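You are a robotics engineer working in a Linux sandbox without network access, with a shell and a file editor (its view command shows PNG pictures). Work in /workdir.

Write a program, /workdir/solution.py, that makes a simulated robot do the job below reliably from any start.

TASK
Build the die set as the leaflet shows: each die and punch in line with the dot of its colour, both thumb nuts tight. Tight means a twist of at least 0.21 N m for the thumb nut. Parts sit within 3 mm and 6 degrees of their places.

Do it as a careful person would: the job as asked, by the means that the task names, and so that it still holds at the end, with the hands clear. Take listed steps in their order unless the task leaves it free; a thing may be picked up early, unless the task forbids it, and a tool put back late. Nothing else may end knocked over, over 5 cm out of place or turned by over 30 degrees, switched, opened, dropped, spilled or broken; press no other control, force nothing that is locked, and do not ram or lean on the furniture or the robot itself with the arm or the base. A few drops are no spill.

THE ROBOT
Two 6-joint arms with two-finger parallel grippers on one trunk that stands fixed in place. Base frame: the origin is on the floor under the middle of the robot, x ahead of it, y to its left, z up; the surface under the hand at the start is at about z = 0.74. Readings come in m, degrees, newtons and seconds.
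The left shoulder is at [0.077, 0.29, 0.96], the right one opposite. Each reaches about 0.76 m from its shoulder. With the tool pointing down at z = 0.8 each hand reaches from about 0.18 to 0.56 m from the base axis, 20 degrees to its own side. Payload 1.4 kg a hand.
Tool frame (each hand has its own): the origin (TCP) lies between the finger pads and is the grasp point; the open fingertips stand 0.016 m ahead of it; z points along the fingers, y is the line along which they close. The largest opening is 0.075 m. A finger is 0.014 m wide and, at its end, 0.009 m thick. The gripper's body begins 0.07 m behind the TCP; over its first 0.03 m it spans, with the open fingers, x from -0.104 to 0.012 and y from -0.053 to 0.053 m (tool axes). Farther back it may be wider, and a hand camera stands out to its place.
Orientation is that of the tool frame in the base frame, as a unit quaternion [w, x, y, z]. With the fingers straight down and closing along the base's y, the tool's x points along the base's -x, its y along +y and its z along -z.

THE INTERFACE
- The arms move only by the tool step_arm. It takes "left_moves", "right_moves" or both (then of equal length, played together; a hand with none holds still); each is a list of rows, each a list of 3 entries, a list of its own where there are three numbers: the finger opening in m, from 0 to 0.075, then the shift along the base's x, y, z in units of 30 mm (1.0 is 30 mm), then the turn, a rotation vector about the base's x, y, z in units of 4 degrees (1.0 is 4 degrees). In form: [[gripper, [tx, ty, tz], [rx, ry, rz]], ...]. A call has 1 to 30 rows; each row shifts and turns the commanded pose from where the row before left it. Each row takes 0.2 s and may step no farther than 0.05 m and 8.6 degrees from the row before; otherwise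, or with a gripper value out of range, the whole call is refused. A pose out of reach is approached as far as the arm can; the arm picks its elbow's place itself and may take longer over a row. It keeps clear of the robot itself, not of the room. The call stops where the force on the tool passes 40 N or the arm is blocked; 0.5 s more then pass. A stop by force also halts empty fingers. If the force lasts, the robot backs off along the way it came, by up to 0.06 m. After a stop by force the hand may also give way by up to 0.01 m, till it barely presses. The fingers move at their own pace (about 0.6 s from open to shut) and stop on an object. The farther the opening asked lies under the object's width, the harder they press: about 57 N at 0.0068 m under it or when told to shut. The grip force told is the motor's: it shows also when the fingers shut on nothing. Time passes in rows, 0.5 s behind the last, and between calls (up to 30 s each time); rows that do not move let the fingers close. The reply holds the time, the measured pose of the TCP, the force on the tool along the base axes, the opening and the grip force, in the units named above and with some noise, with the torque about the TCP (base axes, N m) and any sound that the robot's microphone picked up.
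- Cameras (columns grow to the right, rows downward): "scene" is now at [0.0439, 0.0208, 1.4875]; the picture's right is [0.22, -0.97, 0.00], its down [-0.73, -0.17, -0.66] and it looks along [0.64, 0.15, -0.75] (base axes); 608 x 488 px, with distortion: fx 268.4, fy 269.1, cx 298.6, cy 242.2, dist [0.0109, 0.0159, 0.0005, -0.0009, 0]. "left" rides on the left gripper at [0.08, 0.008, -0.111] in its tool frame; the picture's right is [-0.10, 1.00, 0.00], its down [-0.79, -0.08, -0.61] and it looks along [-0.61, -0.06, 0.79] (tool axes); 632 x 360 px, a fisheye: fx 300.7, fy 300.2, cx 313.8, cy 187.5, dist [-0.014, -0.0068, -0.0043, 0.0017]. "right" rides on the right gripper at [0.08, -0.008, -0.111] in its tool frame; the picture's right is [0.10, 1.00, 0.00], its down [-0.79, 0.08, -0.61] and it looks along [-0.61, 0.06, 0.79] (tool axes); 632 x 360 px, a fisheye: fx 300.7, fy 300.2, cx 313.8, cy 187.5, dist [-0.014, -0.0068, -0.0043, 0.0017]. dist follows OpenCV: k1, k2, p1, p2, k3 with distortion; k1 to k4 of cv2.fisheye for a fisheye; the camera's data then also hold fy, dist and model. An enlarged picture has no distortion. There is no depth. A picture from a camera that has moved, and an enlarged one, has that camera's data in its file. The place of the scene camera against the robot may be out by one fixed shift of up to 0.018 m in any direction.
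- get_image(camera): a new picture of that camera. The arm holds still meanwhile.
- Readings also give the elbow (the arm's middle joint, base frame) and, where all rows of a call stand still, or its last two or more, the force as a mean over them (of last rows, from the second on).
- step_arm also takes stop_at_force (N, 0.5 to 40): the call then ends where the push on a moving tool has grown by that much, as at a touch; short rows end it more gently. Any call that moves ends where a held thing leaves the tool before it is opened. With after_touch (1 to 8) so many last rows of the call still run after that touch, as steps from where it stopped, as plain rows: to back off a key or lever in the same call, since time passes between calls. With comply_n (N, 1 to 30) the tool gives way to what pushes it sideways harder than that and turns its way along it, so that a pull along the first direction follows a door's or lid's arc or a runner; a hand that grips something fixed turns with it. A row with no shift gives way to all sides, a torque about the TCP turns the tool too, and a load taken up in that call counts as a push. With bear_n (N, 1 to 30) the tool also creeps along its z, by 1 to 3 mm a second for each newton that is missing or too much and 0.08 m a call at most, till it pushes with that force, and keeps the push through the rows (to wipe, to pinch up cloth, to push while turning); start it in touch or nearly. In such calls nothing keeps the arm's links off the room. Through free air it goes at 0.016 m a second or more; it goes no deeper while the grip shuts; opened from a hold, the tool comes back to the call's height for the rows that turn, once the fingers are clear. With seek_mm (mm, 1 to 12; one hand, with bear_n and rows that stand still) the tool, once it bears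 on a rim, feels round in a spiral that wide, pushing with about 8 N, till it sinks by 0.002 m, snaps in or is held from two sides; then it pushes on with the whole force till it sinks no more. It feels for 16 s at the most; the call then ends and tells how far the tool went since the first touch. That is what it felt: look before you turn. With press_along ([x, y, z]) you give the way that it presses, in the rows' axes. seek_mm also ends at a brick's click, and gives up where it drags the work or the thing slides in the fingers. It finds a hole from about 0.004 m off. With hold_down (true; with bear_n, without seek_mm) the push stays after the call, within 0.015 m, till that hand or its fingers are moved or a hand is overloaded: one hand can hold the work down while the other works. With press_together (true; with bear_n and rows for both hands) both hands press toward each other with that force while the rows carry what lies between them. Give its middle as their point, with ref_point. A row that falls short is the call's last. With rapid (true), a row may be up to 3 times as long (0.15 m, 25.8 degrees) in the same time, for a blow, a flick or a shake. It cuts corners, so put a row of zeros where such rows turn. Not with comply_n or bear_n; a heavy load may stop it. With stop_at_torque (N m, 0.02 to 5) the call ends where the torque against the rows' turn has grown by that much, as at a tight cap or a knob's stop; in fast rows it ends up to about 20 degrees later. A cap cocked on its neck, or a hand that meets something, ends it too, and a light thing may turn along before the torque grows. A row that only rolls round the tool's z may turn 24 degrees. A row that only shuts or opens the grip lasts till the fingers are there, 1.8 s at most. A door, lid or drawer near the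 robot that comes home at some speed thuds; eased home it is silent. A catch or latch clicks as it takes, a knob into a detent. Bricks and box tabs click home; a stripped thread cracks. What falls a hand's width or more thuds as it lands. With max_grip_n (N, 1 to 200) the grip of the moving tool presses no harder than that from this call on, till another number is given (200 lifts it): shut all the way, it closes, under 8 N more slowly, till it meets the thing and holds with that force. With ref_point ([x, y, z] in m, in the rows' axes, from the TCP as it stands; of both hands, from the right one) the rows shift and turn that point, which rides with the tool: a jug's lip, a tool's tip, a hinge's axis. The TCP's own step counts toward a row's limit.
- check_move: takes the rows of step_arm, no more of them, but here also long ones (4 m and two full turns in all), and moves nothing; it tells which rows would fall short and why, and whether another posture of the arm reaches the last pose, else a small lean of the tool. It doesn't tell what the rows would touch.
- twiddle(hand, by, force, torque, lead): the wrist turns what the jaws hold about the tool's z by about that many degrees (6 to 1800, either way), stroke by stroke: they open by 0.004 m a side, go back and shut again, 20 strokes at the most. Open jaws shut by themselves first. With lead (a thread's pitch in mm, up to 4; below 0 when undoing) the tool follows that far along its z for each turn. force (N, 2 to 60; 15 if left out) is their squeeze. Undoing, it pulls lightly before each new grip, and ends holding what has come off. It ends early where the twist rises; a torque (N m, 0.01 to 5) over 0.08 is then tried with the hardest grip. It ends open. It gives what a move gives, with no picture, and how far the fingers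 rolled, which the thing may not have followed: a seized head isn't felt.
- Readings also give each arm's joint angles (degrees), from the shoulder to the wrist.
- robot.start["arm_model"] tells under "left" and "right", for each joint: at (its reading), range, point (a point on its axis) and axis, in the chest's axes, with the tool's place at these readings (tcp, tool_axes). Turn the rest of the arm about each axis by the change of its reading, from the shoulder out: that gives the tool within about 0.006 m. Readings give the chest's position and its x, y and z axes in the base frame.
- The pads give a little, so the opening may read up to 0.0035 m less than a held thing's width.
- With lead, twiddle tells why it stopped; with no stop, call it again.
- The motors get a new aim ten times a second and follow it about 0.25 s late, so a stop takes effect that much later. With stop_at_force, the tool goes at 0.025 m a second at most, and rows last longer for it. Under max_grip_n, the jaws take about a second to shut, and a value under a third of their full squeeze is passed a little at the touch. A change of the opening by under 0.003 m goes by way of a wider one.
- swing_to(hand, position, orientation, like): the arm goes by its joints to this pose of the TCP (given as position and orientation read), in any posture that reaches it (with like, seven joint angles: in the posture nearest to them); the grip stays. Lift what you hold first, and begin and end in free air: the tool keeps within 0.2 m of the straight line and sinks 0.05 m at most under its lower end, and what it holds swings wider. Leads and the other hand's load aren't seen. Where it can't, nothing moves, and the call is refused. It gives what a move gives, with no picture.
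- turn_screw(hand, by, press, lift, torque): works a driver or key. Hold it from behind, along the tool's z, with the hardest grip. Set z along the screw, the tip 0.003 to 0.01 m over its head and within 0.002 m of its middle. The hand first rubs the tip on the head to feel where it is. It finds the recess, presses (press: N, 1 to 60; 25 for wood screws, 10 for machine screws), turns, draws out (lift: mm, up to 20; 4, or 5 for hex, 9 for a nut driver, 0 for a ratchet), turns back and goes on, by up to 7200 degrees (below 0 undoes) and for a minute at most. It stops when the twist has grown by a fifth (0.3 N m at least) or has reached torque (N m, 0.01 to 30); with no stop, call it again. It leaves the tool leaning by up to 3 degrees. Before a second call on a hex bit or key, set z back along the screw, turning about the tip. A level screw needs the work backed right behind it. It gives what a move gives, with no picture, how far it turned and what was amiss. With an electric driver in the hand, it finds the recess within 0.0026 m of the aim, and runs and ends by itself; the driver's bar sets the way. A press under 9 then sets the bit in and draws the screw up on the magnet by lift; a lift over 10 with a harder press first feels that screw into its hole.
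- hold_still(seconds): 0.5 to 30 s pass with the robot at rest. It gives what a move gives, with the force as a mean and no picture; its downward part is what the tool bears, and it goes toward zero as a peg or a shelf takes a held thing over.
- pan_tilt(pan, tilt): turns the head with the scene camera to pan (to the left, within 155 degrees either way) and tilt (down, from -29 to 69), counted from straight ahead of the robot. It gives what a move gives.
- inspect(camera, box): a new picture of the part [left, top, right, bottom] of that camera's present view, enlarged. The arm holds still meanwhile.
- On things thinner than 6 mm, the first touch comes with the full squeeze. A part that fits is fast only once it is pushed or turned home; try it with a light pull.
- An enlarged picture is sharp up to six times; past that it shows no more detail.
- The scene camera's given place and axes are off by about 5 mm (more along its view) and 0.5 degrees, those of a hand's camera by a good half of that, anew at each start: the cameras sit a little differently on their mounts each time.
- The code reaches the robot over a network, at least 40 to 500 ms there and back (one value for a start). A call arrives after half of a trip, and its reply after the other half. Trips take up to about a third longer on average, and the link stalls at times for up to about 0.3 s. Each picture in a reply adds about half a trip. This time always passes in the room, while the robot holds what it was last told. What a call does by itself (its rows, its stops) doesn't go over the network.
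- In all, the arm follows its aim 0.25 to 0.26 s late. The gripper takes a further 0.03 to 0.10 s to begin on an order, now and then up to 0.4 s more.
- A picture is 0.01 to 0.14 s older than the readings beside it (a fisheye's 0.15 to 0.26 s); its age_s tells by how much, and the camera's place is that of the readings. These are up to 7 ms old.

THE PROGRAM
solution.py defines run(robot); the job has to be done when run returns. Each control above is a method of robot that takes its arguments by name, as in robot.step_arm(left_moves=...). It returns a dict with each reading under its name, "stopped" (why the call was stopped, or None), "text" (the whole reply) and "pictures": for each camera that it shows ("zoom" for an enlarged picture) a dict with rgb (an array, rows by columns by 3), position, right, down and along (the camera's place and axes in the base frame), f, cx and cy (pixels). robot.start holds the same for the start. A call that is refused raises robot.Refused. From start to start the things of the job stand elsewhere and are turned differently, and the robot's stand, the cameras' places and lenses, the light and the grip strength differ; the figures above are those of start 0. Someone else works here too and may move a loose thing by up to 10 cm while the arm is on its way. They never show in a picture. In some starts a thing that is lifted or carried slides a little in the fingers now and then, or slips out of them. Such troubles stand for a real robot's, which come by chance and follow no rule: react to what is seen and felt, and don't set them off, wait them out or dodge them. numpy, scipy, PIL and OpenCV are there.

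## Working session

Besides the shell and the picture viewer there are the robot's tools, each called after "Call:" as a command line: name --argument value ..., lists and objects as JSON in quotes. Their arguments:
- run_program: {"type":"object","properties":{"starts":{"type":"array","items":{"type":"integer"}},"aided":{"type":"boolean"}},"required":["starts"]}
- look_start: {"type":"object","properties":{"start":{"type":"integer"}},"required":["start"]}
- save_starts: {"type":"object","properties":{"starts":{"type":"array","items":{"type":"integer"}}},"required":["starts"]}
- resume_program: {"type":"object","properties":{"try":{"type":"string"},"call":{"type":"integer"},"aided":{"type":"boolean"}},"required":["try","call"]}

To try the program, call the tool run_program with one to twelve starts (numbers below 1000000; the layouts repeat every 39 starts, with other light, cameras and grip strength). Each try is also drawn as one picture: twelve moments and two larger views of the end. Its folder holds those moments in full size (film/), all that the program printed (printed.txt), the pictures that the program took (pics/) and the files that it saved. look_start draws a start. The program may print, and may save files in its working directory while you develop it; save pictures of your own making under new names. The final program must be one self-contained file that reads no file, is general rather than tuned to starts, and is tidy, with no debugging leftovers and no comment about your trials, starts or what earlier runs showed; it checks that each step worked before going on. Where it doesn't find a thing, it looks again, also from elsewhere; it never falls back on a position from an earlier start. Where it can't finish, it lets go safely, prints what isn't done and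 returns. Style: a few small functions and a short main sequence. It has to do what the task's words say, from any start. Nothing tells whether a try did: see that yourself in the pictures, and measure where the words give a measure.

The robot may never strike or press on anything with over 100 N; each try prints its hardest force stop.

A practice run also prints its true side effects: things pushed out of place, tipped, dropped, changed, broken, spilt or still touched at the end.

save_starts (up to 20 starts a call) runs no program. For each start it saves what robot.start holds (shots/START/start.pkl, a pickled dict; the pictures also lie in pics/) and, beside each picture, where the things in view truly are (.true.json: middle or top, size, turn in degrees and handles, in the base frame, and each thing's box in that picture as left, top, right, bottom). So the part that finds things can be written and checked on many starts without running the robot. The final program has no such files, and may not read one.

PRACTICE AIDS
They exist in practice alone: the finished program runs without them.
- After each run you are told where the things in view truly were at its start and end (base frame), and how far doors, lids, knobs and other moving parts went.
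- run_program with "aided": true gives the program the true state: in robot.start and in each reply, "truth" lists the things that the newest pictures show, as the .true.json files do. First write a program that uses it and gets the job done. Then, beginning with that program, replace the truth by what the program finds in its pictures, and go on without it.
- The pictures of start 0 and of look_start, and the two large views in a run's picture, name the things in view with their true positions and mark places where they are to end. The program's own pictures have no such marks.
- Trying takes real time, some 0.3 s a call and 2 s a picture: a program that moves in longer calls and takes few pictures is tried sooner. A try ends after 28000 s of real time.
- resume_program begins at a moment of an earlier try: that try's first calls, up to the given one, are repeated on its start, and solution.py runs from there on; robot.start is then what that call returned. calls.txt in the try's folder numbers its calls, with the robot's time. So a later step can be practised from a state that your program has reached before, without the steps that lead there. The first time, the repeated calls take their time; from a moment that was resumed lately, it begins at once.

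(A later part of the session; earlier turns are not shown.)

```bash
cd /workdir && cat src/80_job.py
```

```text
# ---------------------------------------------------------------- looking

def corners_of(*things):
    return np.vstack([carry(thing.pose, thing.shape.corners) for thing in things])


def scene_picture(robot, area):
    size = np.array(robot.start["pictures"]["scene"]["rgb"].shape[1::-1]) - 1
    area = np.clip(area, 0, np.tile(size, 2)).round().astype(int).tolist()
    return robot.inspect(camera="scene", box=area)["pictures"]["zoom"]


def bench_view(robot, world):
    """A sharp view of the whole bench, taken with both arms out of the way."""
    for arm in world.arms:
        arm.park()
    lens, (depth, length), pictures = robot.start["pictures"]["scene"], world.bench_half / MM, []
    for start in np.arange(-2, 2) * length / 2:
        part = box((-depth, depth), (start - 15, start + length / 2 + 15), (0, 50)).corners
        rays = carry(inv(world.head.pose) @ world.bench.pose, part)
        pixels = [lens["cx"], lens["cy"]] + lens["f"] * rays[:, :2] / rays[:, 2:]
        pictures.append(scene_picture(robot, np.r_[pixels.min(0), pixels.max(0)]))
    return mosaic(pictures, world.head)


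def scan_bench(robot, world):
    """Finds the bench and all that is on it; returns the dots' places by colour."""
    picture = scene_picture(robot, [0, 0, 1e4, 1e4])
    world.head.put(None, camera_pose(picture), sigmas(10, 0.5))
    world.set_bench(as_view(picture, world.head))
    view = bench_view(robot, world)
    world.find_leaflet(view)
    for thing in world.kit:
        world.search(view, thing)
    world.find_rack(view)
    if not (world.base.found and world.holder.found):
        raise Trouble("the base or the holder is not in sight")
    return world.read_dots(view)


def survey(robot, world):
    for arm in world.arms:
        arm.see_fingers()
        arm.park()
    for pan, tilt in ((12, 55), (24, 50), (0, 60), (12, 45)):
        robot.pan_tilt(pan=pan, tilt=tilt)
        with survived():
            return scan_bench(robot, world)
    raise Trouble("the kit is not found")


def take_turn(arm):
    for other in arm.world.arms:
        if other is not arm:
            other.park()


def go_to_best(arm, poses, costs=0):
    """Travels to the one of these tool poses that is easiest and has most room."""
    room = arm.room(arm.tool.rough_joints(poses), arm.world.solids(arm.held))
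    arm.travel(arm.joints_to(poses[(costs + np.minimum(strain(arm, poses, 0), 99) - room / (2 * MM)).argmin()]))


def overlook(arm, spot, height, tilt=10, spin=0):
    """Takes the hand to where its camera looks down on the spot; the height is in mm, the angles in degrees."""
    shoulder, reach = SHOULDER[:2] * [1, arm.side], (430 + 10 * min(tilt, 0)) * MM
    azimuth, radius = np.arctan2(*(spot[:2] - shoulder)[::-1]), min(norm(spot[:2] - shoulder) - 30 * MM, reach)
    pose = (shift(*shoulder, BENCH_Z + height * MM) @ turn(Z, azimuth) @ shift(radius)
            @ turn(Z, spin * DEG * (radius < reach)) @ turn(Y, -tilt * DEG) @ DOWN)
    backs, ups = grid(np.arange(6) * 20 * MM, np.arange(3) * 20 * MM)
    take_turn(arm)
    go_to_best(arm, shift(-backs, 0, ups) @ pose, (backs + ups) / (20 * MM))


def look(arm, thing):
    """Corrects the belief by a picture of the thing, and by the plates and blocks that it shows."""
    world, view = arm.world, arm.view(corners_of(thing))
    slack = np.diag(sigmas(2, 2) if is_plate(thing) else sigmas([2, 2, 0], 0))
    loose = thing.parent is None and thing not in (world.base, world.holder)
    seen = any(world.observe(view, thing, slack * wider) for wider in ((1, 3) if loose else (0,)))
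    for other in world.things():
        if other is not thing and is_flat(other):
            world.observe(view, other)
    return seen


def get_bearings(arm):
    """Calibrates an arm by looking at the base and the holder from high above."""
    base, holder = arm.world.base, arm.world.holder
    for thing, *stance in ((base, 230), (holder, 200), (base, 190, 0, 50), (base, 190, 20, -50)):
        with survived():
            overlook(arm, thing.pose[:3, 3], *stance)
            look(arm, thing)


def hand_views(world):
    """Wide views from the hands: over the base and the holder, along the bench, and back along its near edge."""
    rows = carry(world.bench.pose, grid((0, -0.3), np.linspace(-0.7, 0.7, 4), [0]).T * [*world.bench_half, 0])
    for spot, tilt in zip([world.base.pose[:3, 3], world.holder.pose[:3, 3], *rows], 6 * [0] + 4 * [-22]):
        for arm in sorted(world.arms, key=lambda arm: -arm.side * spot[Y])[:1 + (abs(spot[Y]) < 0.15)]:
            with survived():
                overlook(arm, spot, 210, tilt)
            yield arm.view(spot[None], least=360)


def take_stock(robot, world, wanted):
    """Finds anew all that is not yet fitted; the wanted thing is looked for from elsewhere too."""
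    def find(view, thing):
        return (thing.found and world.observe(view, thing, np.diag(sigmas([4, 4, 0], [0, 0, 3])))
                or world.search(view, thing))

    view = bench_view(robot, world)
    world.find_leaflet(view)
    seen = [thing for thing in world.kit
            if not thing.fitted and (thing is wanted and world.search(view, thing) or find(view, thing))]
    doubted = wanted not in seen or wanted.mishaps % 3 == 2
    if doubted and not any(find(view, wanted) for view in hand_views(world)) and wanted not in seen:
        wanted.found = False
        raise Trouble(f"the {wanted} is nowhere to be seen")


# ---------------------------------------------------------------- picking and placing

STEEL = 73e3  # N per cubic metre
ASIDES = np.array([(0, 0), (0, 0), (1.5, 0), (-1.5, 0), (0, 1.5), (0, -1.5)]) * MM


def approach(arm, target, thing):
    """Travels to the pose that target() gives; where that is a narrow place, looks at the thing before going in."""
    rungs = arm.way_out(arm.joints_to(target()), arm.world.solids(arm.held))
    if len(rungs) > 4:
        arm.travel(rungs[-1])
        look(arm, thing)
    arm.travel(arm.joints_to(target()))


def grips(arm, thing):
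    hold = arm.tool.seen_from(thing)[0] if is_round(thing) else np.eye(4)
    return -4.5 * MM < arm.width - grip_width(thing, hold) < 2.5 * MM


def pick(arm, thing, grasp, leeway):
    lift = lift_for(arm.world, thing, thing.pose, leeway.hover)
    take_turn(arm)
    arm.opening = grip_width(thing, grasp) + leeway.gap
    approach(arm, lambda: up(lift, thing.pose @ grasp), thing)
    for height, within in ((LOW_HOVER, 3 * MM), (0, 2 * MM)):
        if not look(arm, thing):
            raise Trouble(f"the {thing} is not where it was")
        arm.settle(up((arm.tool.pose - thing.pose @ grasp)[Z, 3], thing.pose @ grasp), within, 5 * MM)
        arm.slide(up(height, thing.pose @ grasp))
    look(arm, thing)
    arm.settle(thing.pose @ grasp, 1 * MM, 1 * MM, tries=3)
    arm.grip(0.0)
    if not grips(arm, thing):
        raise Trouble(f"the grip on the {thing} failed")
    take_hold(arm, thing)
    arm.rise(lift)
    if not see_hold(arm, arm.view(corners_of(thing), 130)):
        raise Trouble(f"the {thing} is not seen in the hand")


def take_hold(arm, thing):
    """Lets the thing ride on the hand, centred and squared between the pads; a punch gripped askew stays so."""
    thing.hand_to(arm.tool)
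    endwise = is_endwise(inv(thing.local))
    roll, skew = abs(thing.local[Y, Z]) / DEG * (not endwise), abs(thing.local[Y, X]) / DEG * is_flat(thing)
    levels = np.array([0.5] if endwise else [0, 1])
    if thing.kind == "punch" and roll > 3.5:
        levels, roll = np.array([0.9]), roll / 4
    if is_flat(thing):
        thing.local = inv(squared(inv(thing.local)))
        arm.tool.load = STEEL * thing.shape.solids[0].hull.volume, thing.local[:3, 3]
    lengthwise = np.r_[thing.local[:3, X] * skew / 3 * MM, 0, 0, 0]
    thing.loosen(np.c_[thing.slack(sigmas([0.5, 2.5, 0.5], [2.5 + roll, 2 + skew / 12, 2.5]), PINCH), lengthwise])
    middle = list(product((-0.05, 0.05) if is_flat(thing) else [0], [0], thing.shape.height * levels))
    thing.pin(arm.tool, middle, Y, 0.0, 0.3 * MM + thing.shape.height * max(roll + skew / 4 - 3, 0) * DEG / 3)
    arm.held = thing


def see_hold(arm, view, may_swing=True):
    """Sees how the thing sits in the fingers, where it may have slid; tells whether it is there."""
    sinking = np.r_[arm.tool.pose[Z, :3] * [2.5, 0, 2.5] * MM, 0, 0, 0]
    slack = np.c_[arm.held.slack(sigmas([0.7, 0.2, 0.7], [0.5, 8 * may_swing, 0.5]), PINCH), sinking]
    return any(arm.world.observe(view, arm.held, slack * wider) for wider in (1, 3))


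def plan_release(arm, goal):
    """The variant of the goal pose that suits the true hold best, and the height to let go at."""
    thing = arm.held
    hold, variants = arm.tool.seen_from(thing)[0], symmetries(thing, 2)
    for drop in (goal.drop, goal.drop + 3 * MM):
        (costs,), (heights,) = release_costs(arm, thing, hold[None], goal._replace(drop=drop), arm.world.solids(thing),
                                             variants, 0.3 * MM)
        if costs.min() < np.inf:
            return goal._replace(pose=goal.pose @ variants[costs.argmin()]), heights[costs.argmin()]
    raise Trouble(f"the {thing} cannot be put down as it is held")


def tool_for(arm, goal, height):
    return up(height, placed(goal)) @ arm.tool.seen_from(arm.held)[0]


def height_over(thing, goal):
    """How far the thing, or a plate's higher end, is above the goal."""
    feet = np.outer(PILLARS, [MM * is_flat(thing), 0, 0])
    return (carry(thing.pose, feet) - carry(placed(goal), feet))[:, Z].max()


def look_at_work(arm, goal):
    """Sees how the thing is held and where it is to go. Over the bare bench, the hold need not be seen."""
    thing, world = arm.held, arm.world
    view = arm.view(corners_of(thing, *[goal.frame] * bool(goal.frame)))
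    guided = is_round(thing) and height_over(thing, goal) < goal.entry - 28 * MM
    if not see_hold(arm, view, not guided) and goal.frame:
        raise Trouble(f"the {thing} is not seen in the hand")
    return [other for other in world.things() if other is not thing and is_flat(other) and world.observe(view, other)]


def bring_over(arm, goal):
    """Carries the thing over its goal and makes sure of the place; from the side, if the thing itself hides it."""
    def over(aside=0.0):
        return tool_for(arm, goal, goal.entry + 18 * MM) @ shift(0, aside)

    approach(arm, over, goal.frame or arm.held)
    if not look_at_work(arm, goal) and goal.frame:
        go_to_best(arm, over(np.array([-35, 35]) * MM))
        if not look_at_work(arm, goal):
            raise Trouble(f"the {goal.frame} is not where it was")
        arm.travel(arm.joints_to(over()))


def line_up(arm, goal, height):
    foot = arm.held.seen_from(arm.tool)[0][:3, 3]
    arm.settle(tool_for(arm, goal, height), 1 * MM, 1.5 * MM, foot, tries=3)
    look_at_work(arm, goal)
    arm.settle(tool_for(arm, goal, height), 0.7 * MM, 2 * MM, foot)


def work_down(arm, goal, release):
    """Lowers the held thing by stages, stirring it where it catches; returns the height at which it ends."""
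    height, step, stuck = height_over(arm.held, goal), 10 * MM, 0
    while height > release + 1.5 * MM and stuck < 3:
        stage = max(release - 0.5 * MM, height - step)
        arm.slide(tool_for(arm, goal, stage), 5 * MM, free=False)
        if stuck:
            arm.stir((0.5 + 1.5 * stuck) * MM)
        look_at_work(arm, goal)
        height = height_over(arm.held, goal)
        stuck = stuck + 1 if height > stage + 2 * MM else 0
        step = 6 * MM if stuck else 18 * MM
    return height


def lower(arm, goal, release):
    """Brings the held thing down to where it is let go; if it will not go, backs off and tries a little aside."""
    height = goal.entry
    for aside in ASIDES:
        aim = goal._replace(pose=shift(*aside) @ goal.pose)
        line_up(arm, aim, height + 4 * MM)
        height = work_down(arm, aim, release)
        if height < release + 3 * MM or not goal.frame:
            return
    raise Trouble(f"the {arm.held} does not go in")


def put(arm, goal):
    thing, world = arm.held, arm.world
    goal, release = plan_release(arm, goal)
    bring_over(arm, goal)
    try:
        lower(arm, goal, release)
    except Trouble:
        arm.rise(max(goal.entry + 15 * MM - height_over(thing, goal), 0))
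        raise
    if is_flat(thing):
        pose, arm.tool.load = arm.tool.pose, NO_LOAD
        arm.slide(pose, free=False)
    arm.grip(max(grip_width(thing), arm.width + 1 * MM) + RELEASE_GAP)
    arm.held = None
    if goal.frame:
        thing.put(goal.frame, goal.pose, sigmas([0.5, 0.5, 0.3], 0.5))
    else:
        thing.hand_to(None)
        topple = abs(np.sin(2 * lean(goal.pose)))
        thing.loosen(np.diag(sigmas(1.5 + 6 * topple, 2 + 20 * topple)))
    arm.rise(max(25 * MM, goal.entry - release))
    view = arm.view(corners_of(thing, *[goal.frame] * bool(goal.frame)))
    if goal.frame:
        world.observe(view, goal.frame)
    if not world.observe(view, thing, np.diag(sigmas([1.5, 1.5, 2 + release / MM / 2], 4))):
        raise Trouble(f"the {thing} is not where it was put")


def is_at(thing, goal):
    """Whether the thing is at its goal; a nut may be lower on its thread."""
    pose = inv(placed(goal)) @ thing.pose
    if thing.kind == "nut":
        pose[Z, 3] = max(pose[Z, 3], 0)
    return thing.found and norm(pose[:3, 3]) < 2.5 * MM and lean(pose) < 5 * DEG


def let_go(arm):
    """Opens the hand and takes it up and out of the work."""
    if arm.held:
        arm.held.hand_to(None)
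        arm.held.found, arm.held, arm.tool.load = False, None, NO_LOAD
    if arm.opening < arm.width + 1 * MM:
        arm.grip(min(arm.width + RELEASE_GAP, FULL_OPENING))
    arm.retreat()


def sink(arm):
    """Takes the hand straight down as far as there is room."""
    poses = up(-np.arange(0, 0.3, 2 * MM), arm.tool.pose)
    free = arm.room(arm.tool.rough_joints(poses), arm.world.solids(arm.held)) > 1.5 * MM
    arm.slide(poses[max(np.argmin(free & np.isfinite(strain(arm, poses, 0))) - 1, 0)])


def set_aside(arm, goal):
    """Puts down what the hand still grips, where it is easy to get from there to the goal; else right below."""
    arm.grip(0.0)
    if grips(arm, arm.held):
        arm.retreat()
        move = best_stop([Picks(arm, arm.held, None, arm.world.solids(arm.held))], goal)
        if move.goal:
            put(arm, move.goal)
        else:
            sink(arm)


def free_hand(arm, goal=None):
    for _ in range(2):
        with survived():
            if arm.held:
                set_aside(arm, goal)
            break
    let_go(arm)


def recover(robot, world, thing):
    """Frees the hands and looks at everything anew; if mishaps go on, calibrates the arms anew too."""
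    for arm in world.arms:
        free_hand(arm, thing.goal)
    for arm in world.arms if thing.mishaps % 4 == 3 else ():
        world.belief.fade(arm.tool.offset, np.ones(6), np.full(6, 1 * DEG))
        get_bearings(arm)
    take_stock(robot, world, thing)


def install(robot, world, thing, goal, in_order=True):
    """Brings the thing to its goal; after a mishap, starts afresh from a new look at the bench."""
    thing.goal, thing.fitted = goal, False
    for _ in range(9):
        try:
            if not (in_order and thing.found):
                recover(robot, world, thing)
            if not is_at(thing, goal):
                move = next_move(world, thing, goal)
                pick(move.arm, thing, move.grasp, move.leeway)
                put(move.arm, move.goal)
            in_order, thing.fitted = True, is_at(thing, goal)
            if thing.fitted:
                return
        except Trouble as trouble:
            print(trouble)
            in_order, thing.mishaps = False, thing.mishaps + 1
    raise Trouble(f"the {thing} is not in its place")


def steps(world, dots):
    """The leaflet's steps: each thing with its goal."""
    def goal(x, z, entry, drop, frame=world.base):
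        return Goal(frame, shift(x * MM, 0, z * MM), entry * MM, drop * MM)

    punch_plate = world.parts("punch plate")[0]
    for colour, x in sorted(dots.items(), key=lambda dot: abs(dot[1])):
        yield world.parts("die", colour)[0], goal(x, 12, 12, 3)
    for spacer, x in zip(world.parts("spacer"), PILLARS):
        yield spacer, goal(x, 24, 104, 45)
    yield world.parts("stripper plate")[0], goal(0, 40, 88, 30)
    for spring, x in zip(world.parts("spring"), PILLARS):
        yield spring, goal(x, 48, 80, 20)
    yield punch_plate, goal(0, 80, 48, 6)
    way = np.sign(punch_plate.seen_from(world.base)[0][X, X])
    for colour, x in dots.items():
        yield world.parts("punch", colour)[0], goal(way * x, -41, 51, 27, punch_plate)
    yield world.parts("top plate")[0], goal(0, 100, 28, 3)
    for nut, x in zip(world.parts("nut"), PILLARS):
        yield nut, goal(x, 119.5, 8.5, 3)
```

```bash
cd /workdir && cat src/85_nuts.py src/90_main.py && cat src/50_world.py
```

```text
# ---------------------------------------------------------------- tightening the nuts

NUT_SEAT, NUT_OPEN, NUT_PINCH = 112 * MM, 40 * MM, 26 * MM
SNUG, TIGHT = 0.15, 0.3  # N m
CLOCKWISE = turn(Z, np.arange(360, -361, -5) * DEG)


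def over_seat(nut):
    return nut.seen_from(nut.goal.frame)[0][Z, 3] - NUT_SEAT


def on_stud(nut):
    """The stud's frame at the height of the nut's foot."""
    return nut.goal.frame.pose @ shift(nut.goal.pose[X, 3], 0, NUT_SEAT + over_seat(nut))


def strokes(arm, nut):
    """For each tilt of the hand, the longest stroke round the nut: its worth, the arm and the tool poses."""
    solids, seat = arm.world.solids(nut), up(-over_seat(nut), on_stud(nut))
    for tilt in np.array([0, -10, 10, -20, 20, 30]) * DEG:
        holds = CLOCKWISE @ up(TIP_HEIGHT["nut"] * MM, tilted(tilt))
        clear = pose_costs(arm, seat @ holds, HOVER, NUT_OPEN, solids, 4 * MM) < 9
        stretches = np.split(np.arange(len(holds)), np.flatnonzero(np.diff(clear)) + 1)
        stroke = max(stretches, key=lambda stretch: clear[stretch].sum())
        spare = min(len(stroke) // 8, 2)
        if clear[stroke].sum() > 4:
            yield len(stroke) / (1 + abs(tilt)), arm, holds[stroke[spare:len(stroke) - spare]]


def nut_gap(arm, nut):
    """Sees how high the nut is over its seat."""
    nut.loosen(np.diag(sigmas([0.1, 0.1, 1], 0.2)))
    if not look(arm, nut):
        raise Trouble(f"the {nut} is not seen on its stud")
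    return over_seat(nut)


def turn_nut(arm, nut, holds, pinch, stride, twist):
    """One stroke there and back; tells whether it ended because the twist grew by that much."""
    tools = on_stud(nut) @ holds
    arm.settle(tools[0], 1 * MM, 1 * MM, tries=3)
    arm.grip(pinch)
    if not grips(arm, nut):
        raise Trouble(f"the grip on the {nut} failed")
    stopped = arm.sweep(up(-1.5 * MM, tools), stride, free=False, stop_at_torque=twist)
    reached = norm(arm.tool.rough_joints(tools) - arm.tool.q, axis=1).argmin()
    arm.grip(NUT_OPEN)
    arm.sweep(tools[max(reached, 1)::-1], 15 * MM)
    return stopped


def reach_nut(world, nut):
    """Brings the hand that has the best stroke round the nut; returns the arm and that stroke."""
    options = [stroke for arm in world.arms for stroke in strokes(arm, nut)]
    if not options:
        raise Trouble(f"there is no room to turn the {nut}")
    _, arm, holds = max(options, key=lambda stroke: stroke[0])
    take_turn(arm)
    arm.opening = NUT_OPEN
    approach(arm, lambda: up(HOVER, on_stud(nut) @ holds[0]), nut)
    nut_gap(arm, nut)
    for height in (HOVER, 12 * MM):
        arm.settle(up(height, on_stud(nut) @ holds[0]), 2 * MM, 3 * MM)
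    arm.slide(on_stud(nut) @ holds[0])
    return arm, holds


def screw_down(world, nut, to_the_end):
    """Runs the nut down with a light pinch, to just over its seat or till it resists a slow turn with the hardest grip."""
    arm, holds = reach_nut(world, nut)
    for _ in range(1000 // len(holds)):
        if nut_gap(arm, nut) < 1.5 * MM and not to_the_end:
            break
        if turn_nut(arm, nut, holds, NUT_PINCH, 15 * MM, SNUG) and nut_gap(arm, nut) < 3 * MM:
            if not to_the_end or turn_nut(arm, nut, holds[:10], 0.0, 3 * MM, TIGHT):
                break
    else:
        raise Trouble(f"the {nut} does not go down")
    arm.rise(HOVER)
    nut.tight = to_the_end


def tighten(robot, world, nut, to_the_end=True):
    for _ in range(4):
        with survived():
            return screw_down(world, nut, to_the_end)
        install(robot, world, nut, nut.goal, in_order=False)
    raise Trouble(f"the {nut} is not tight")


# ---------------------------------------------------------------- the job

def assemble(robot, world, dots):
    for thing, goal in steps(world, dots):
        install(robot, world, thing, goal)
    first, second = world.parts("nut")
    tighten(robot, world, first, to_the_end=False)  # one nut alone would rock the top plate over the punches' heads
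    tighten(robot, world, second)
    tighten(robot, world, first)


def stand_clear(world):
    """Sets down what a hand still holds, and takes both hands away from the work."""
    for arm in world.arms:
        for action in (free_hand, Arm.park):
            try:
                action(arm)
            except (Trouble, arm.robot.Refused) as trouble:
                print(trouble)


def run(robot):
    world = World()
    world.arms = [Arm(robot, world, name) for name in SIDES]
    try:
        dots = survey(robot, world)
        for arm in world.arms[::-1]:
            get_bearings(arm)
        assemble(robot, world, dots)
    except (Trouble, robot.Refused) as trouble:
        print(f"Stopped: {trouble}.")
    stand_clear(world)
    undone = ([f"fitting the {thing}" for thing in world.kit[2:] if not thing.fitted]
              + [f"tightening the {nut}" for nut in world.parts("nut") if not nut.tight])
    print("Not done: " + ", ".join(undone) + "." if undone else "The die set is built, and both nuts are tight.")

# ---------------------------------------------------------------- the bench and what is on it

COLOURS = ("green", "red", "yellow", "blue")
KIT = ([("base", "silver"), ("holder", "silver"), ("punch plate", "silver"), ("stripper plate", "black"),
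        ("top plate", "orange")] + list(product(("die", "punch"), COLOURS))
       + 2 * [("spacer", "bronze"), ("spring", "purple"), ("nut", "black")])
BENCH_ASPECT = 0.385
STAND = box((-200, 161), (-430, 430), (860, 892))
FURNITURE = [box(xs, (-1200, 1200), zs) for xs, zs in (  # about the bench's middle: its top, the wall, the window sill
    ((-225, 600), (-30, 0)), ((230, 600), (0, 700)), ((160, 600), (211, 261)))]
GOOD_FIT, FIRM_FIT, SURE_FIT = 0.45, 0.58, 0.62
NO_SLACK = np.zeros((6, 1))
Rest = namedtuple("Rest", "parent local spread")


def is_plate(thing):
    return thing.kind.endswith("plate")


def is_flat(thing):
    return is_plate(thing) or thing.kind in ("base", "holder")


def is_over(flat, point):
    return (np.abs(carry(inv(flat.pose), point[None])[0, :2]) < flat.shape.solids[0].corners[:, :2].max(0)).all()


def on_floor(shape, attitude, z):
    """The attitude, raised or lowered till the shape rests at the height z."""
    return shift(z=z - carry(attitude, shape.corners)[:, Z].min()) @ attitude


class World:
    def __init__(self):
        self.belief, self.arms = Belief(), []
        self.kit = [Thing(self.belief, kind, paint) for kind, paint in KIT]
        self.base, self.holder = self.kit[:2]
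        self.leaflet, self.rack = Thing(self.belief, "leaflet", "bench"), Thing(self.belief, "rack")
        self.head, self.bench, self.bench_half = Frame(self.belief), Frame(self.belief), None
        self.seat_rows = {"die": 0, "punch": 0}

    def things(self):
        return [thing for thing in self.kit + [self.leaflet, self.rack] if thing.found]

    def parts(self, kind, paint=None):
        return [thing for thing in self.kit if thing.kind == kind and paint in (None, thing.paint)]

    def solids(self, but):
        """(solid, pose) pairs for the furniture and all things but one."""
        poses = [([STAND], np.eye(4)), (FURNITURE, self.bench.pose)][:1 + (self.bench_half is not None)]
        poses += [(thing.shape.solids, thing.pose) for thing in self.things() if thing is not but]
        return [(solid, pose) for solids, pose in poses for solid in solids]

    def bodies(self, origin, but):
        """The planes of all that can block the sight, in the frame of the origin."""
        hands = [(solid, pose) for arm in self.arms for pose in [arm.tool.pose] for solid in arm.blinds()]
        return [solid.planes @ inv(pose) @ origin for solid, pose in self.solids(but) + hands]

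    def fit(self, view, thing, bodies=None, slack=NO_SLACK, wider=1):
        guess, jacobian = thing.seen_from(view.camera)
        added = jacobian[:, thing.slot] @ slack
        doubt = wider ** 2 * jacobian @ self.belief.cov @ jacobian.T + added @ added.T
        held = isinstance(thing.parent, Tool)
        return Fitter(view, thing.shape, None if held else thing.paint, guess, doubt,
                      bodies or self.bodies(view.camera.pose, thing)).run(0.5 if bodies else 0.3)

    def accept(self, view, thing, fit):
        self.belief.learn(thing.seen_from(view.camera)[1], fit.information, fit.pull)

    def observe(self, view, thing, slack=NO_SLACK):
        """Corrects the belief by the thing's edges; tells whether it was seen. It may have moved by the slack."""
        fit = self.fit(view, thing)
        if fit.score < 0.68:
            moved = self.fit(view, thing, slack=slack, wider=2)
            if moved.score > max(fit.score + 0.12, GOOD_FIT + 0.05):
                fit = moved
                thing.loosen(slack)
        seen = fit.score > FIRM_FIT or (
            fit.score > GOOD_FIT and norm(gap(fit.pose, thing.seen_from(view.camera)[0])[:3]) < 3 * MM)
        if seen:
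            self.accept(view, thing, fit)
        return seen

    def set_bench(self, view):
        """Finds the bench by the large patches of its colour; the robot's own stand may hide its near edge."""
        mask = cv2.morphologyEx(view.mask("bench"), cv2.MORPH_OPEN, np.ones((3, 3)))
        patches = [patch for patch in contours(mask) if cv2.contourArea(patch) > 0.006 * mask.size]
        if not patches:
            raise Trouble("the bench is not in sight")
        (x, y), (length, depth), yaw = footprint(view.on_level(np.vstack(patches), BENCH_Z))
        unseen = max(BENCH_ASPECT * length - depth, 0)
        self.bench.put(None, shift(x - unseen / 2, y, BENCH_Z) @ turn(Z, yaw % np.pi - np.pi / 2), np.zeros(6))
        self.anchor(self.bench, view.camera)
        self.bench_half = np.array([depth + unseen, length]) / 2

    def find_leaflet(self, view):
        """The leaflet stands where its border has the bench's colour outside, but not inside."""
        x, y, yaw = np.meshgrid(np.arange(-60, 61, 8), np.arange(-140, 141, 8), np.arange(-12, 13, 2))
        poses = (shift(x * MM, y * MM) @ turn(Z, yaw * DEG)).reshape(-1, 4, 4)
        seen = inv(view.camera.pose) @ self.bench.pose @ poses
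        outside, inside = (view.share("bench", carry(seen, leaflet_border(margin))) for margin in (7, -7))
        self.leaflet.put(self.bench, poses[(outside - inside).argmax()], sigmas([5, 6, 0], [0, 0, 1.2]))
        self.leaflet.found = True
        self.observe(view, self.leaflet)

    def on_bench(self, points, margin=0.0):
        return (np.abs(carry(inv(self.bench.pose), points)[..., :2]) < self.bench_half - margin).all(-1)

    def patches(self, view, thing):
        """Outlines of what has the thing's paint and is not explained by something else."""
        mask, to_camera = view.mask(thing.paint).copy(), inv(view.camera.pose)

        def outline(pose, corners):
            return cv2.convexHull(view.project(carry(to_camera @ pose, corners)).astype(np.int32))

        pixels = np.mgrid[:view.size[0]:4, :view.size[1]:4].T
        over_bench = np.any([self.on_bench(view.on_level(pixels.reshape(-1, 2), BENCH_Z + z), 2 * MM)
                             for z in (0, 40 * MM)], axis=0)
        mask &= cv2.resize(over_bench.reshape(pixels.shape[:2]).astype(np.uint8), view.size)
        for other in self.things():
            alike = other is self.leaflet or thing.paint == ("bronze" if other is self.rack else other.paint)
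            for solid in other.shape.solids[:1 + (other is self.rack)]:
                inside = cv2.fillConvexPoly(np.zeros_like(mask), outline(other.pose, solid.corners), 1)
                if alike or cv2.mean(mask, inside)[0] > 0.3:
                    mask[inside > 0] = 0
        for operation in [cv2.MORPH_OPEN] * (thing.paint == "black") + [cv2.MORPH_CLOSE]:
            mask = cv2.morphologyEx(mask, operation, np.ones((3, 3)))
        cv2.drawContours(mask, contours(mask), -1, 1, cv2.FILLED)
        brush = 17 if is_flat(thing) else 13 if thing.paint == "black" else 3
        return contours(cv2.morphologyEx(mask, cv2.MORPH_OPEN, cv2.getStructuringElement(cv2.MORPH_ELLIPSE, [brush] * 2)))

    def flat_rests(self, view, thing, patch, level):
        def resting_at(z):
            middle, _, yaw = footprint(view.on_level(patch, z + thing.shape.solids[0].corners[:, Z].max()))
            return shift(*middle, z) @ turn(Z, yaw)

        low, high = resting_at(BENCH_Z), resting_at(BENCH_Z + RAIL_TOP * MM)
        if not is_plate(thing):
            return [Rest(None, low @ turn(Z, flip), sigmas([10, 10, 0], [0, 0, 4])) for flip in (0, np.pi) if level]
        x, y, _ = np.abs(carry(inv(self.rack.pose) @ high, thing.shape.skin)).T / MM
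        poses = [high if ((np.abs(x - 50) < 6) & (y < 105)).any() else low] if self.rack.found else [high, low]
        spread = sigmas([8, 8, 0.2], [0.1, 0.1, 4]) if level else sigmas([8, 8, 3], [7, 4, 4])
        return [Rest(None, pose, spread) for pose in poses]

    def round_rests(self, view, thing, patch, upright):
        spot = cv2.convexHull(patch)[:, 0]
        spot = np.array([cv2.minEnclosingCircle(spot)[0]])
        painted = thing.shape.solids[0].corners.mean(0)[None]
        for x, y in HOLDER_SEATS if thing.kind in self.seat_rows and self.holder.found else ():
            depth = thing.shape.drums[0].foot * (1 if upright else 0.25)
            seat = shift(x * MM, y * MM, (HOLDER_TOP - depth) * MM)
            head = carry(self.holder.pose @ seat, painted)
            aside = (view.on_level(spot, head[0, Z]) - head)[0] @ self.holder.pose[:3, :3]
            if upright and norm(aside) < 10 * MM:
                yield Rest(self.holder, seat, sigmas([0.5, 0.5, 0.3], [0.5, 0.5, 0]))
            elif not upright and norm(aside) < painted[0, Z] / 2:
                stuck = nudge(seat, np.r_[-0.2 * aside, np.cross([0, 0, 1.2], aside) / painted[0, Z]])
                yield Rest(None, self.holder.pose @ stuck, sigmas([2, 2, 5], [6, 6, 0]))
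        leans = [0] if upright else {"punch": [88], "nut": [45, 90, 180]}.get(thing.kind, [90, 180])
        attitudes = [turn(Z, yaw * DEG) @ turn(Y, angle * DEG)
                     for angle in leans for yaw in range(0, 360 if angle % 180 else 1, 30)]
        flats = [other for other in self.things() if is_flat(other)]
        for attitude, floor in product(attitudes, [None] + flats):
            level = carry(floor.pose, floor.shape.solids[0].corners)[:, Z].max() if floor else BENCH_Z
            pose = on_floor(thing.shape, attitude, level)
            head = carry(pose, painted)[0]
            pose = shift(*view.on_level(spot, head[Z])[0] - head) @ pose
            below = [flat for flat in flats if is_over(flat, pose[:3, 3])]
            if (floor in below) if floor else not {self.base, self.holder} & set(below):
                yield Rest(None, pose, sigmas([3, 3, 0], 0) if upright else sigmas([3, 3, 1], [3, 3, 10]))

    def best_rest(self, view, thing, rests):
        """Of (patch, rest) pairs, the rest whose edges fit the view best."""
        best, bodies = (NO_FIT, None), self.bodies(view.camera.pose, thing)
        for patch, rest in rests:
            thing.put(*rest)
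            corners = view.project(carry(thing.seen_from(view.camera)[0], thing.shape.solids[0].corners))
            share = cv2.contourArea(patch) / cv2.contourArea(cv2.convexHull(corners.astype(np.float32)))
            if 0.25 < share < 2.2 and self.on_bench(thing.pose[None, :3, 3], 20 * MM * is_flat(thing)):
                self.anchor(thing, view.camera)
                fit = self.fit(view, thing, bodies)
                fit = fit._replace(score=fit.score - 0.15 * np.maximum(abs(np.log(share)) - [0.2, 0.7], 0).sum())
                best = max(best, (fit, rest), key=lambda pair: pair[0].score)
        return best

    def anchor(self, thing, camera):
        """Lets a thing that was placed by a picture share the errors of that picture's camera."""
        if thing.parent is None:
            pose, drift = camera.locate()
            ray = thing.local[:3, 3] - pose[:3, 3]
            along_level = np.diag([1.0, 1, 1, 0, 0, 1])
            along_level[:3, Z] -= ray / ray[Z]
            change = np.eye(Belief.SIZE)
            change[thing.slot] += along_level @ lever(ray) @ drift
            self.belief.cov = change @ self.belief.cov @ change.T

    def search(self, view, thing):
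        """Looks for the thing all over the view, however it lies; tells whether it was seen."""
        former, was_found = Rest(thing.parent, thing.seen_from(thing.parent)[0], sigmas(2, 1)), thing.found
        thing.found = False
        patches, rests = self.patches(view, thing), self.flat_rests if is_flat(thing) else self.round_rests
        fit, rest = self.best_rest(view, thing, [(p, r) for p in patches for r in rests(view, thing, p, True)])
        if fit.score < SURE_FIT or is_plate(thing):
            tipped = self.best_rest(view, thing, [(p, r) for p in patches for r in rests(view, thing, p, False)])
            likely = is_plate(thing) or thing.mishaps and thing.paint != "black"
            if tipped[0].score > max(fit.score + 0.08, GOOD_FIT if likely else FIRM_FIT):
                fit, rest = tipped
        if thing.goal:
            home = Rest(thing.goal.frame, thing.goal.pose, sigmas([0.5, 0.5, 2], 0.5))
            thing.put(*home)
            at_home = self.fit(view, thing, self.bodies(view.camera.pose, thing))
            if at_home.score > max(fit.score - 0.05, FIRM_FIT):
                fit, rest = at_home, home
        seen = fit.score > GOOD_FIT
        thing.put(*rest if seen else former)
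        thing.found = seen or was_found
        if seen:
            self.anchor(thing, view.camera)
            self.accept(view, thing, fit)
            if thing.parent is self.holder:
                self.seat_rows[thing.kind] = thing.local[Y, 3]
        return seen

    def find_rack(self, view):
        """The rack is looked for under the stripper plate; it tells how high the plates lie."""
        pose = self.parts("stripper plate")[0].pose
        self.rack.put(None, shift(*pose[:2, 3], BENCH_Z) @ turn(Z, heading(pose)), sigmas([5, 10, 0], [0, 0, 2]))
        self.anchor(self.rack, view.camera)
        self.rack.found = self.observe(view, self.rack)
        for plate in filter(is_plate, self.kit):
            self.search(view, plate)

    def read_dots(self, view):
        """The colours of the base's dots, along its x."""
        base = self.base.seen_from(view.camera)[0]
        shares = {(colour, x): view.share(colour, carry(base, ring(3, BASE_TOP, x, DOT_ROW)[0]))
                  for colour, x in product(COLOURS, STATIONS)}
        order = max(permutations(COLOURS), key=lambda colours: sum(map(shares.get, zip(colours, STATIONS))))
        if sorted(map(shares.get, zip(order, STATIONS)))[1] < 0.3:
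            raise Trouble("the dots on the base cannot be read")
        return dict(zip(order, STATIONS))


def contours(mask):
    return [patch[:, 0] for patch in cv2.findContours(mask, cv2.RETR_EXTERNAL, cv2.CHAIN_APPROX_NONE)[0]]


def footprint(points):
    """The middle, the long and the short side, and the long side's heading of the rectangle round the points."""
    middle, sides, angle = cv2.minAreaRect(points[:, :2].astype(np.float32))
    return middle, sorted(sides, reverse=True), (angle + 90 * (sides[0] < sides[1])) * DEG


def mosaic(pictures, camera, focal=1000):
    """Joins enlarged pictures that were taken from one place."""
    spans = np.array([[(corner - np.array([p["cx"], p["cy"]])) * focal / p["f"]
                       for corner in (0, np.array(p["rgb"].shape[1::-1]) - 1)] for p in pictures])
    centre = -np.floor(spans[:, 0].min(0))
    rgb = np.full((*np.ceil(spans[:, 1].max(0) + centre).astype(int)[::-1], 3), UNPAINTED, np.uint8)
    for picture, (start, _) in zip(pictures, spans):
        cv2.warpAffine(picture["rgb"], np.c_[np.eye(2) * focal / picture["f"], start + centre], rgb.shape[1::-1], rgb,
                       cv2.INTER_LINEAR, cv2.BORDER_TRANSPARENT)
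    return View(rgb, focal, centre, camera)
```

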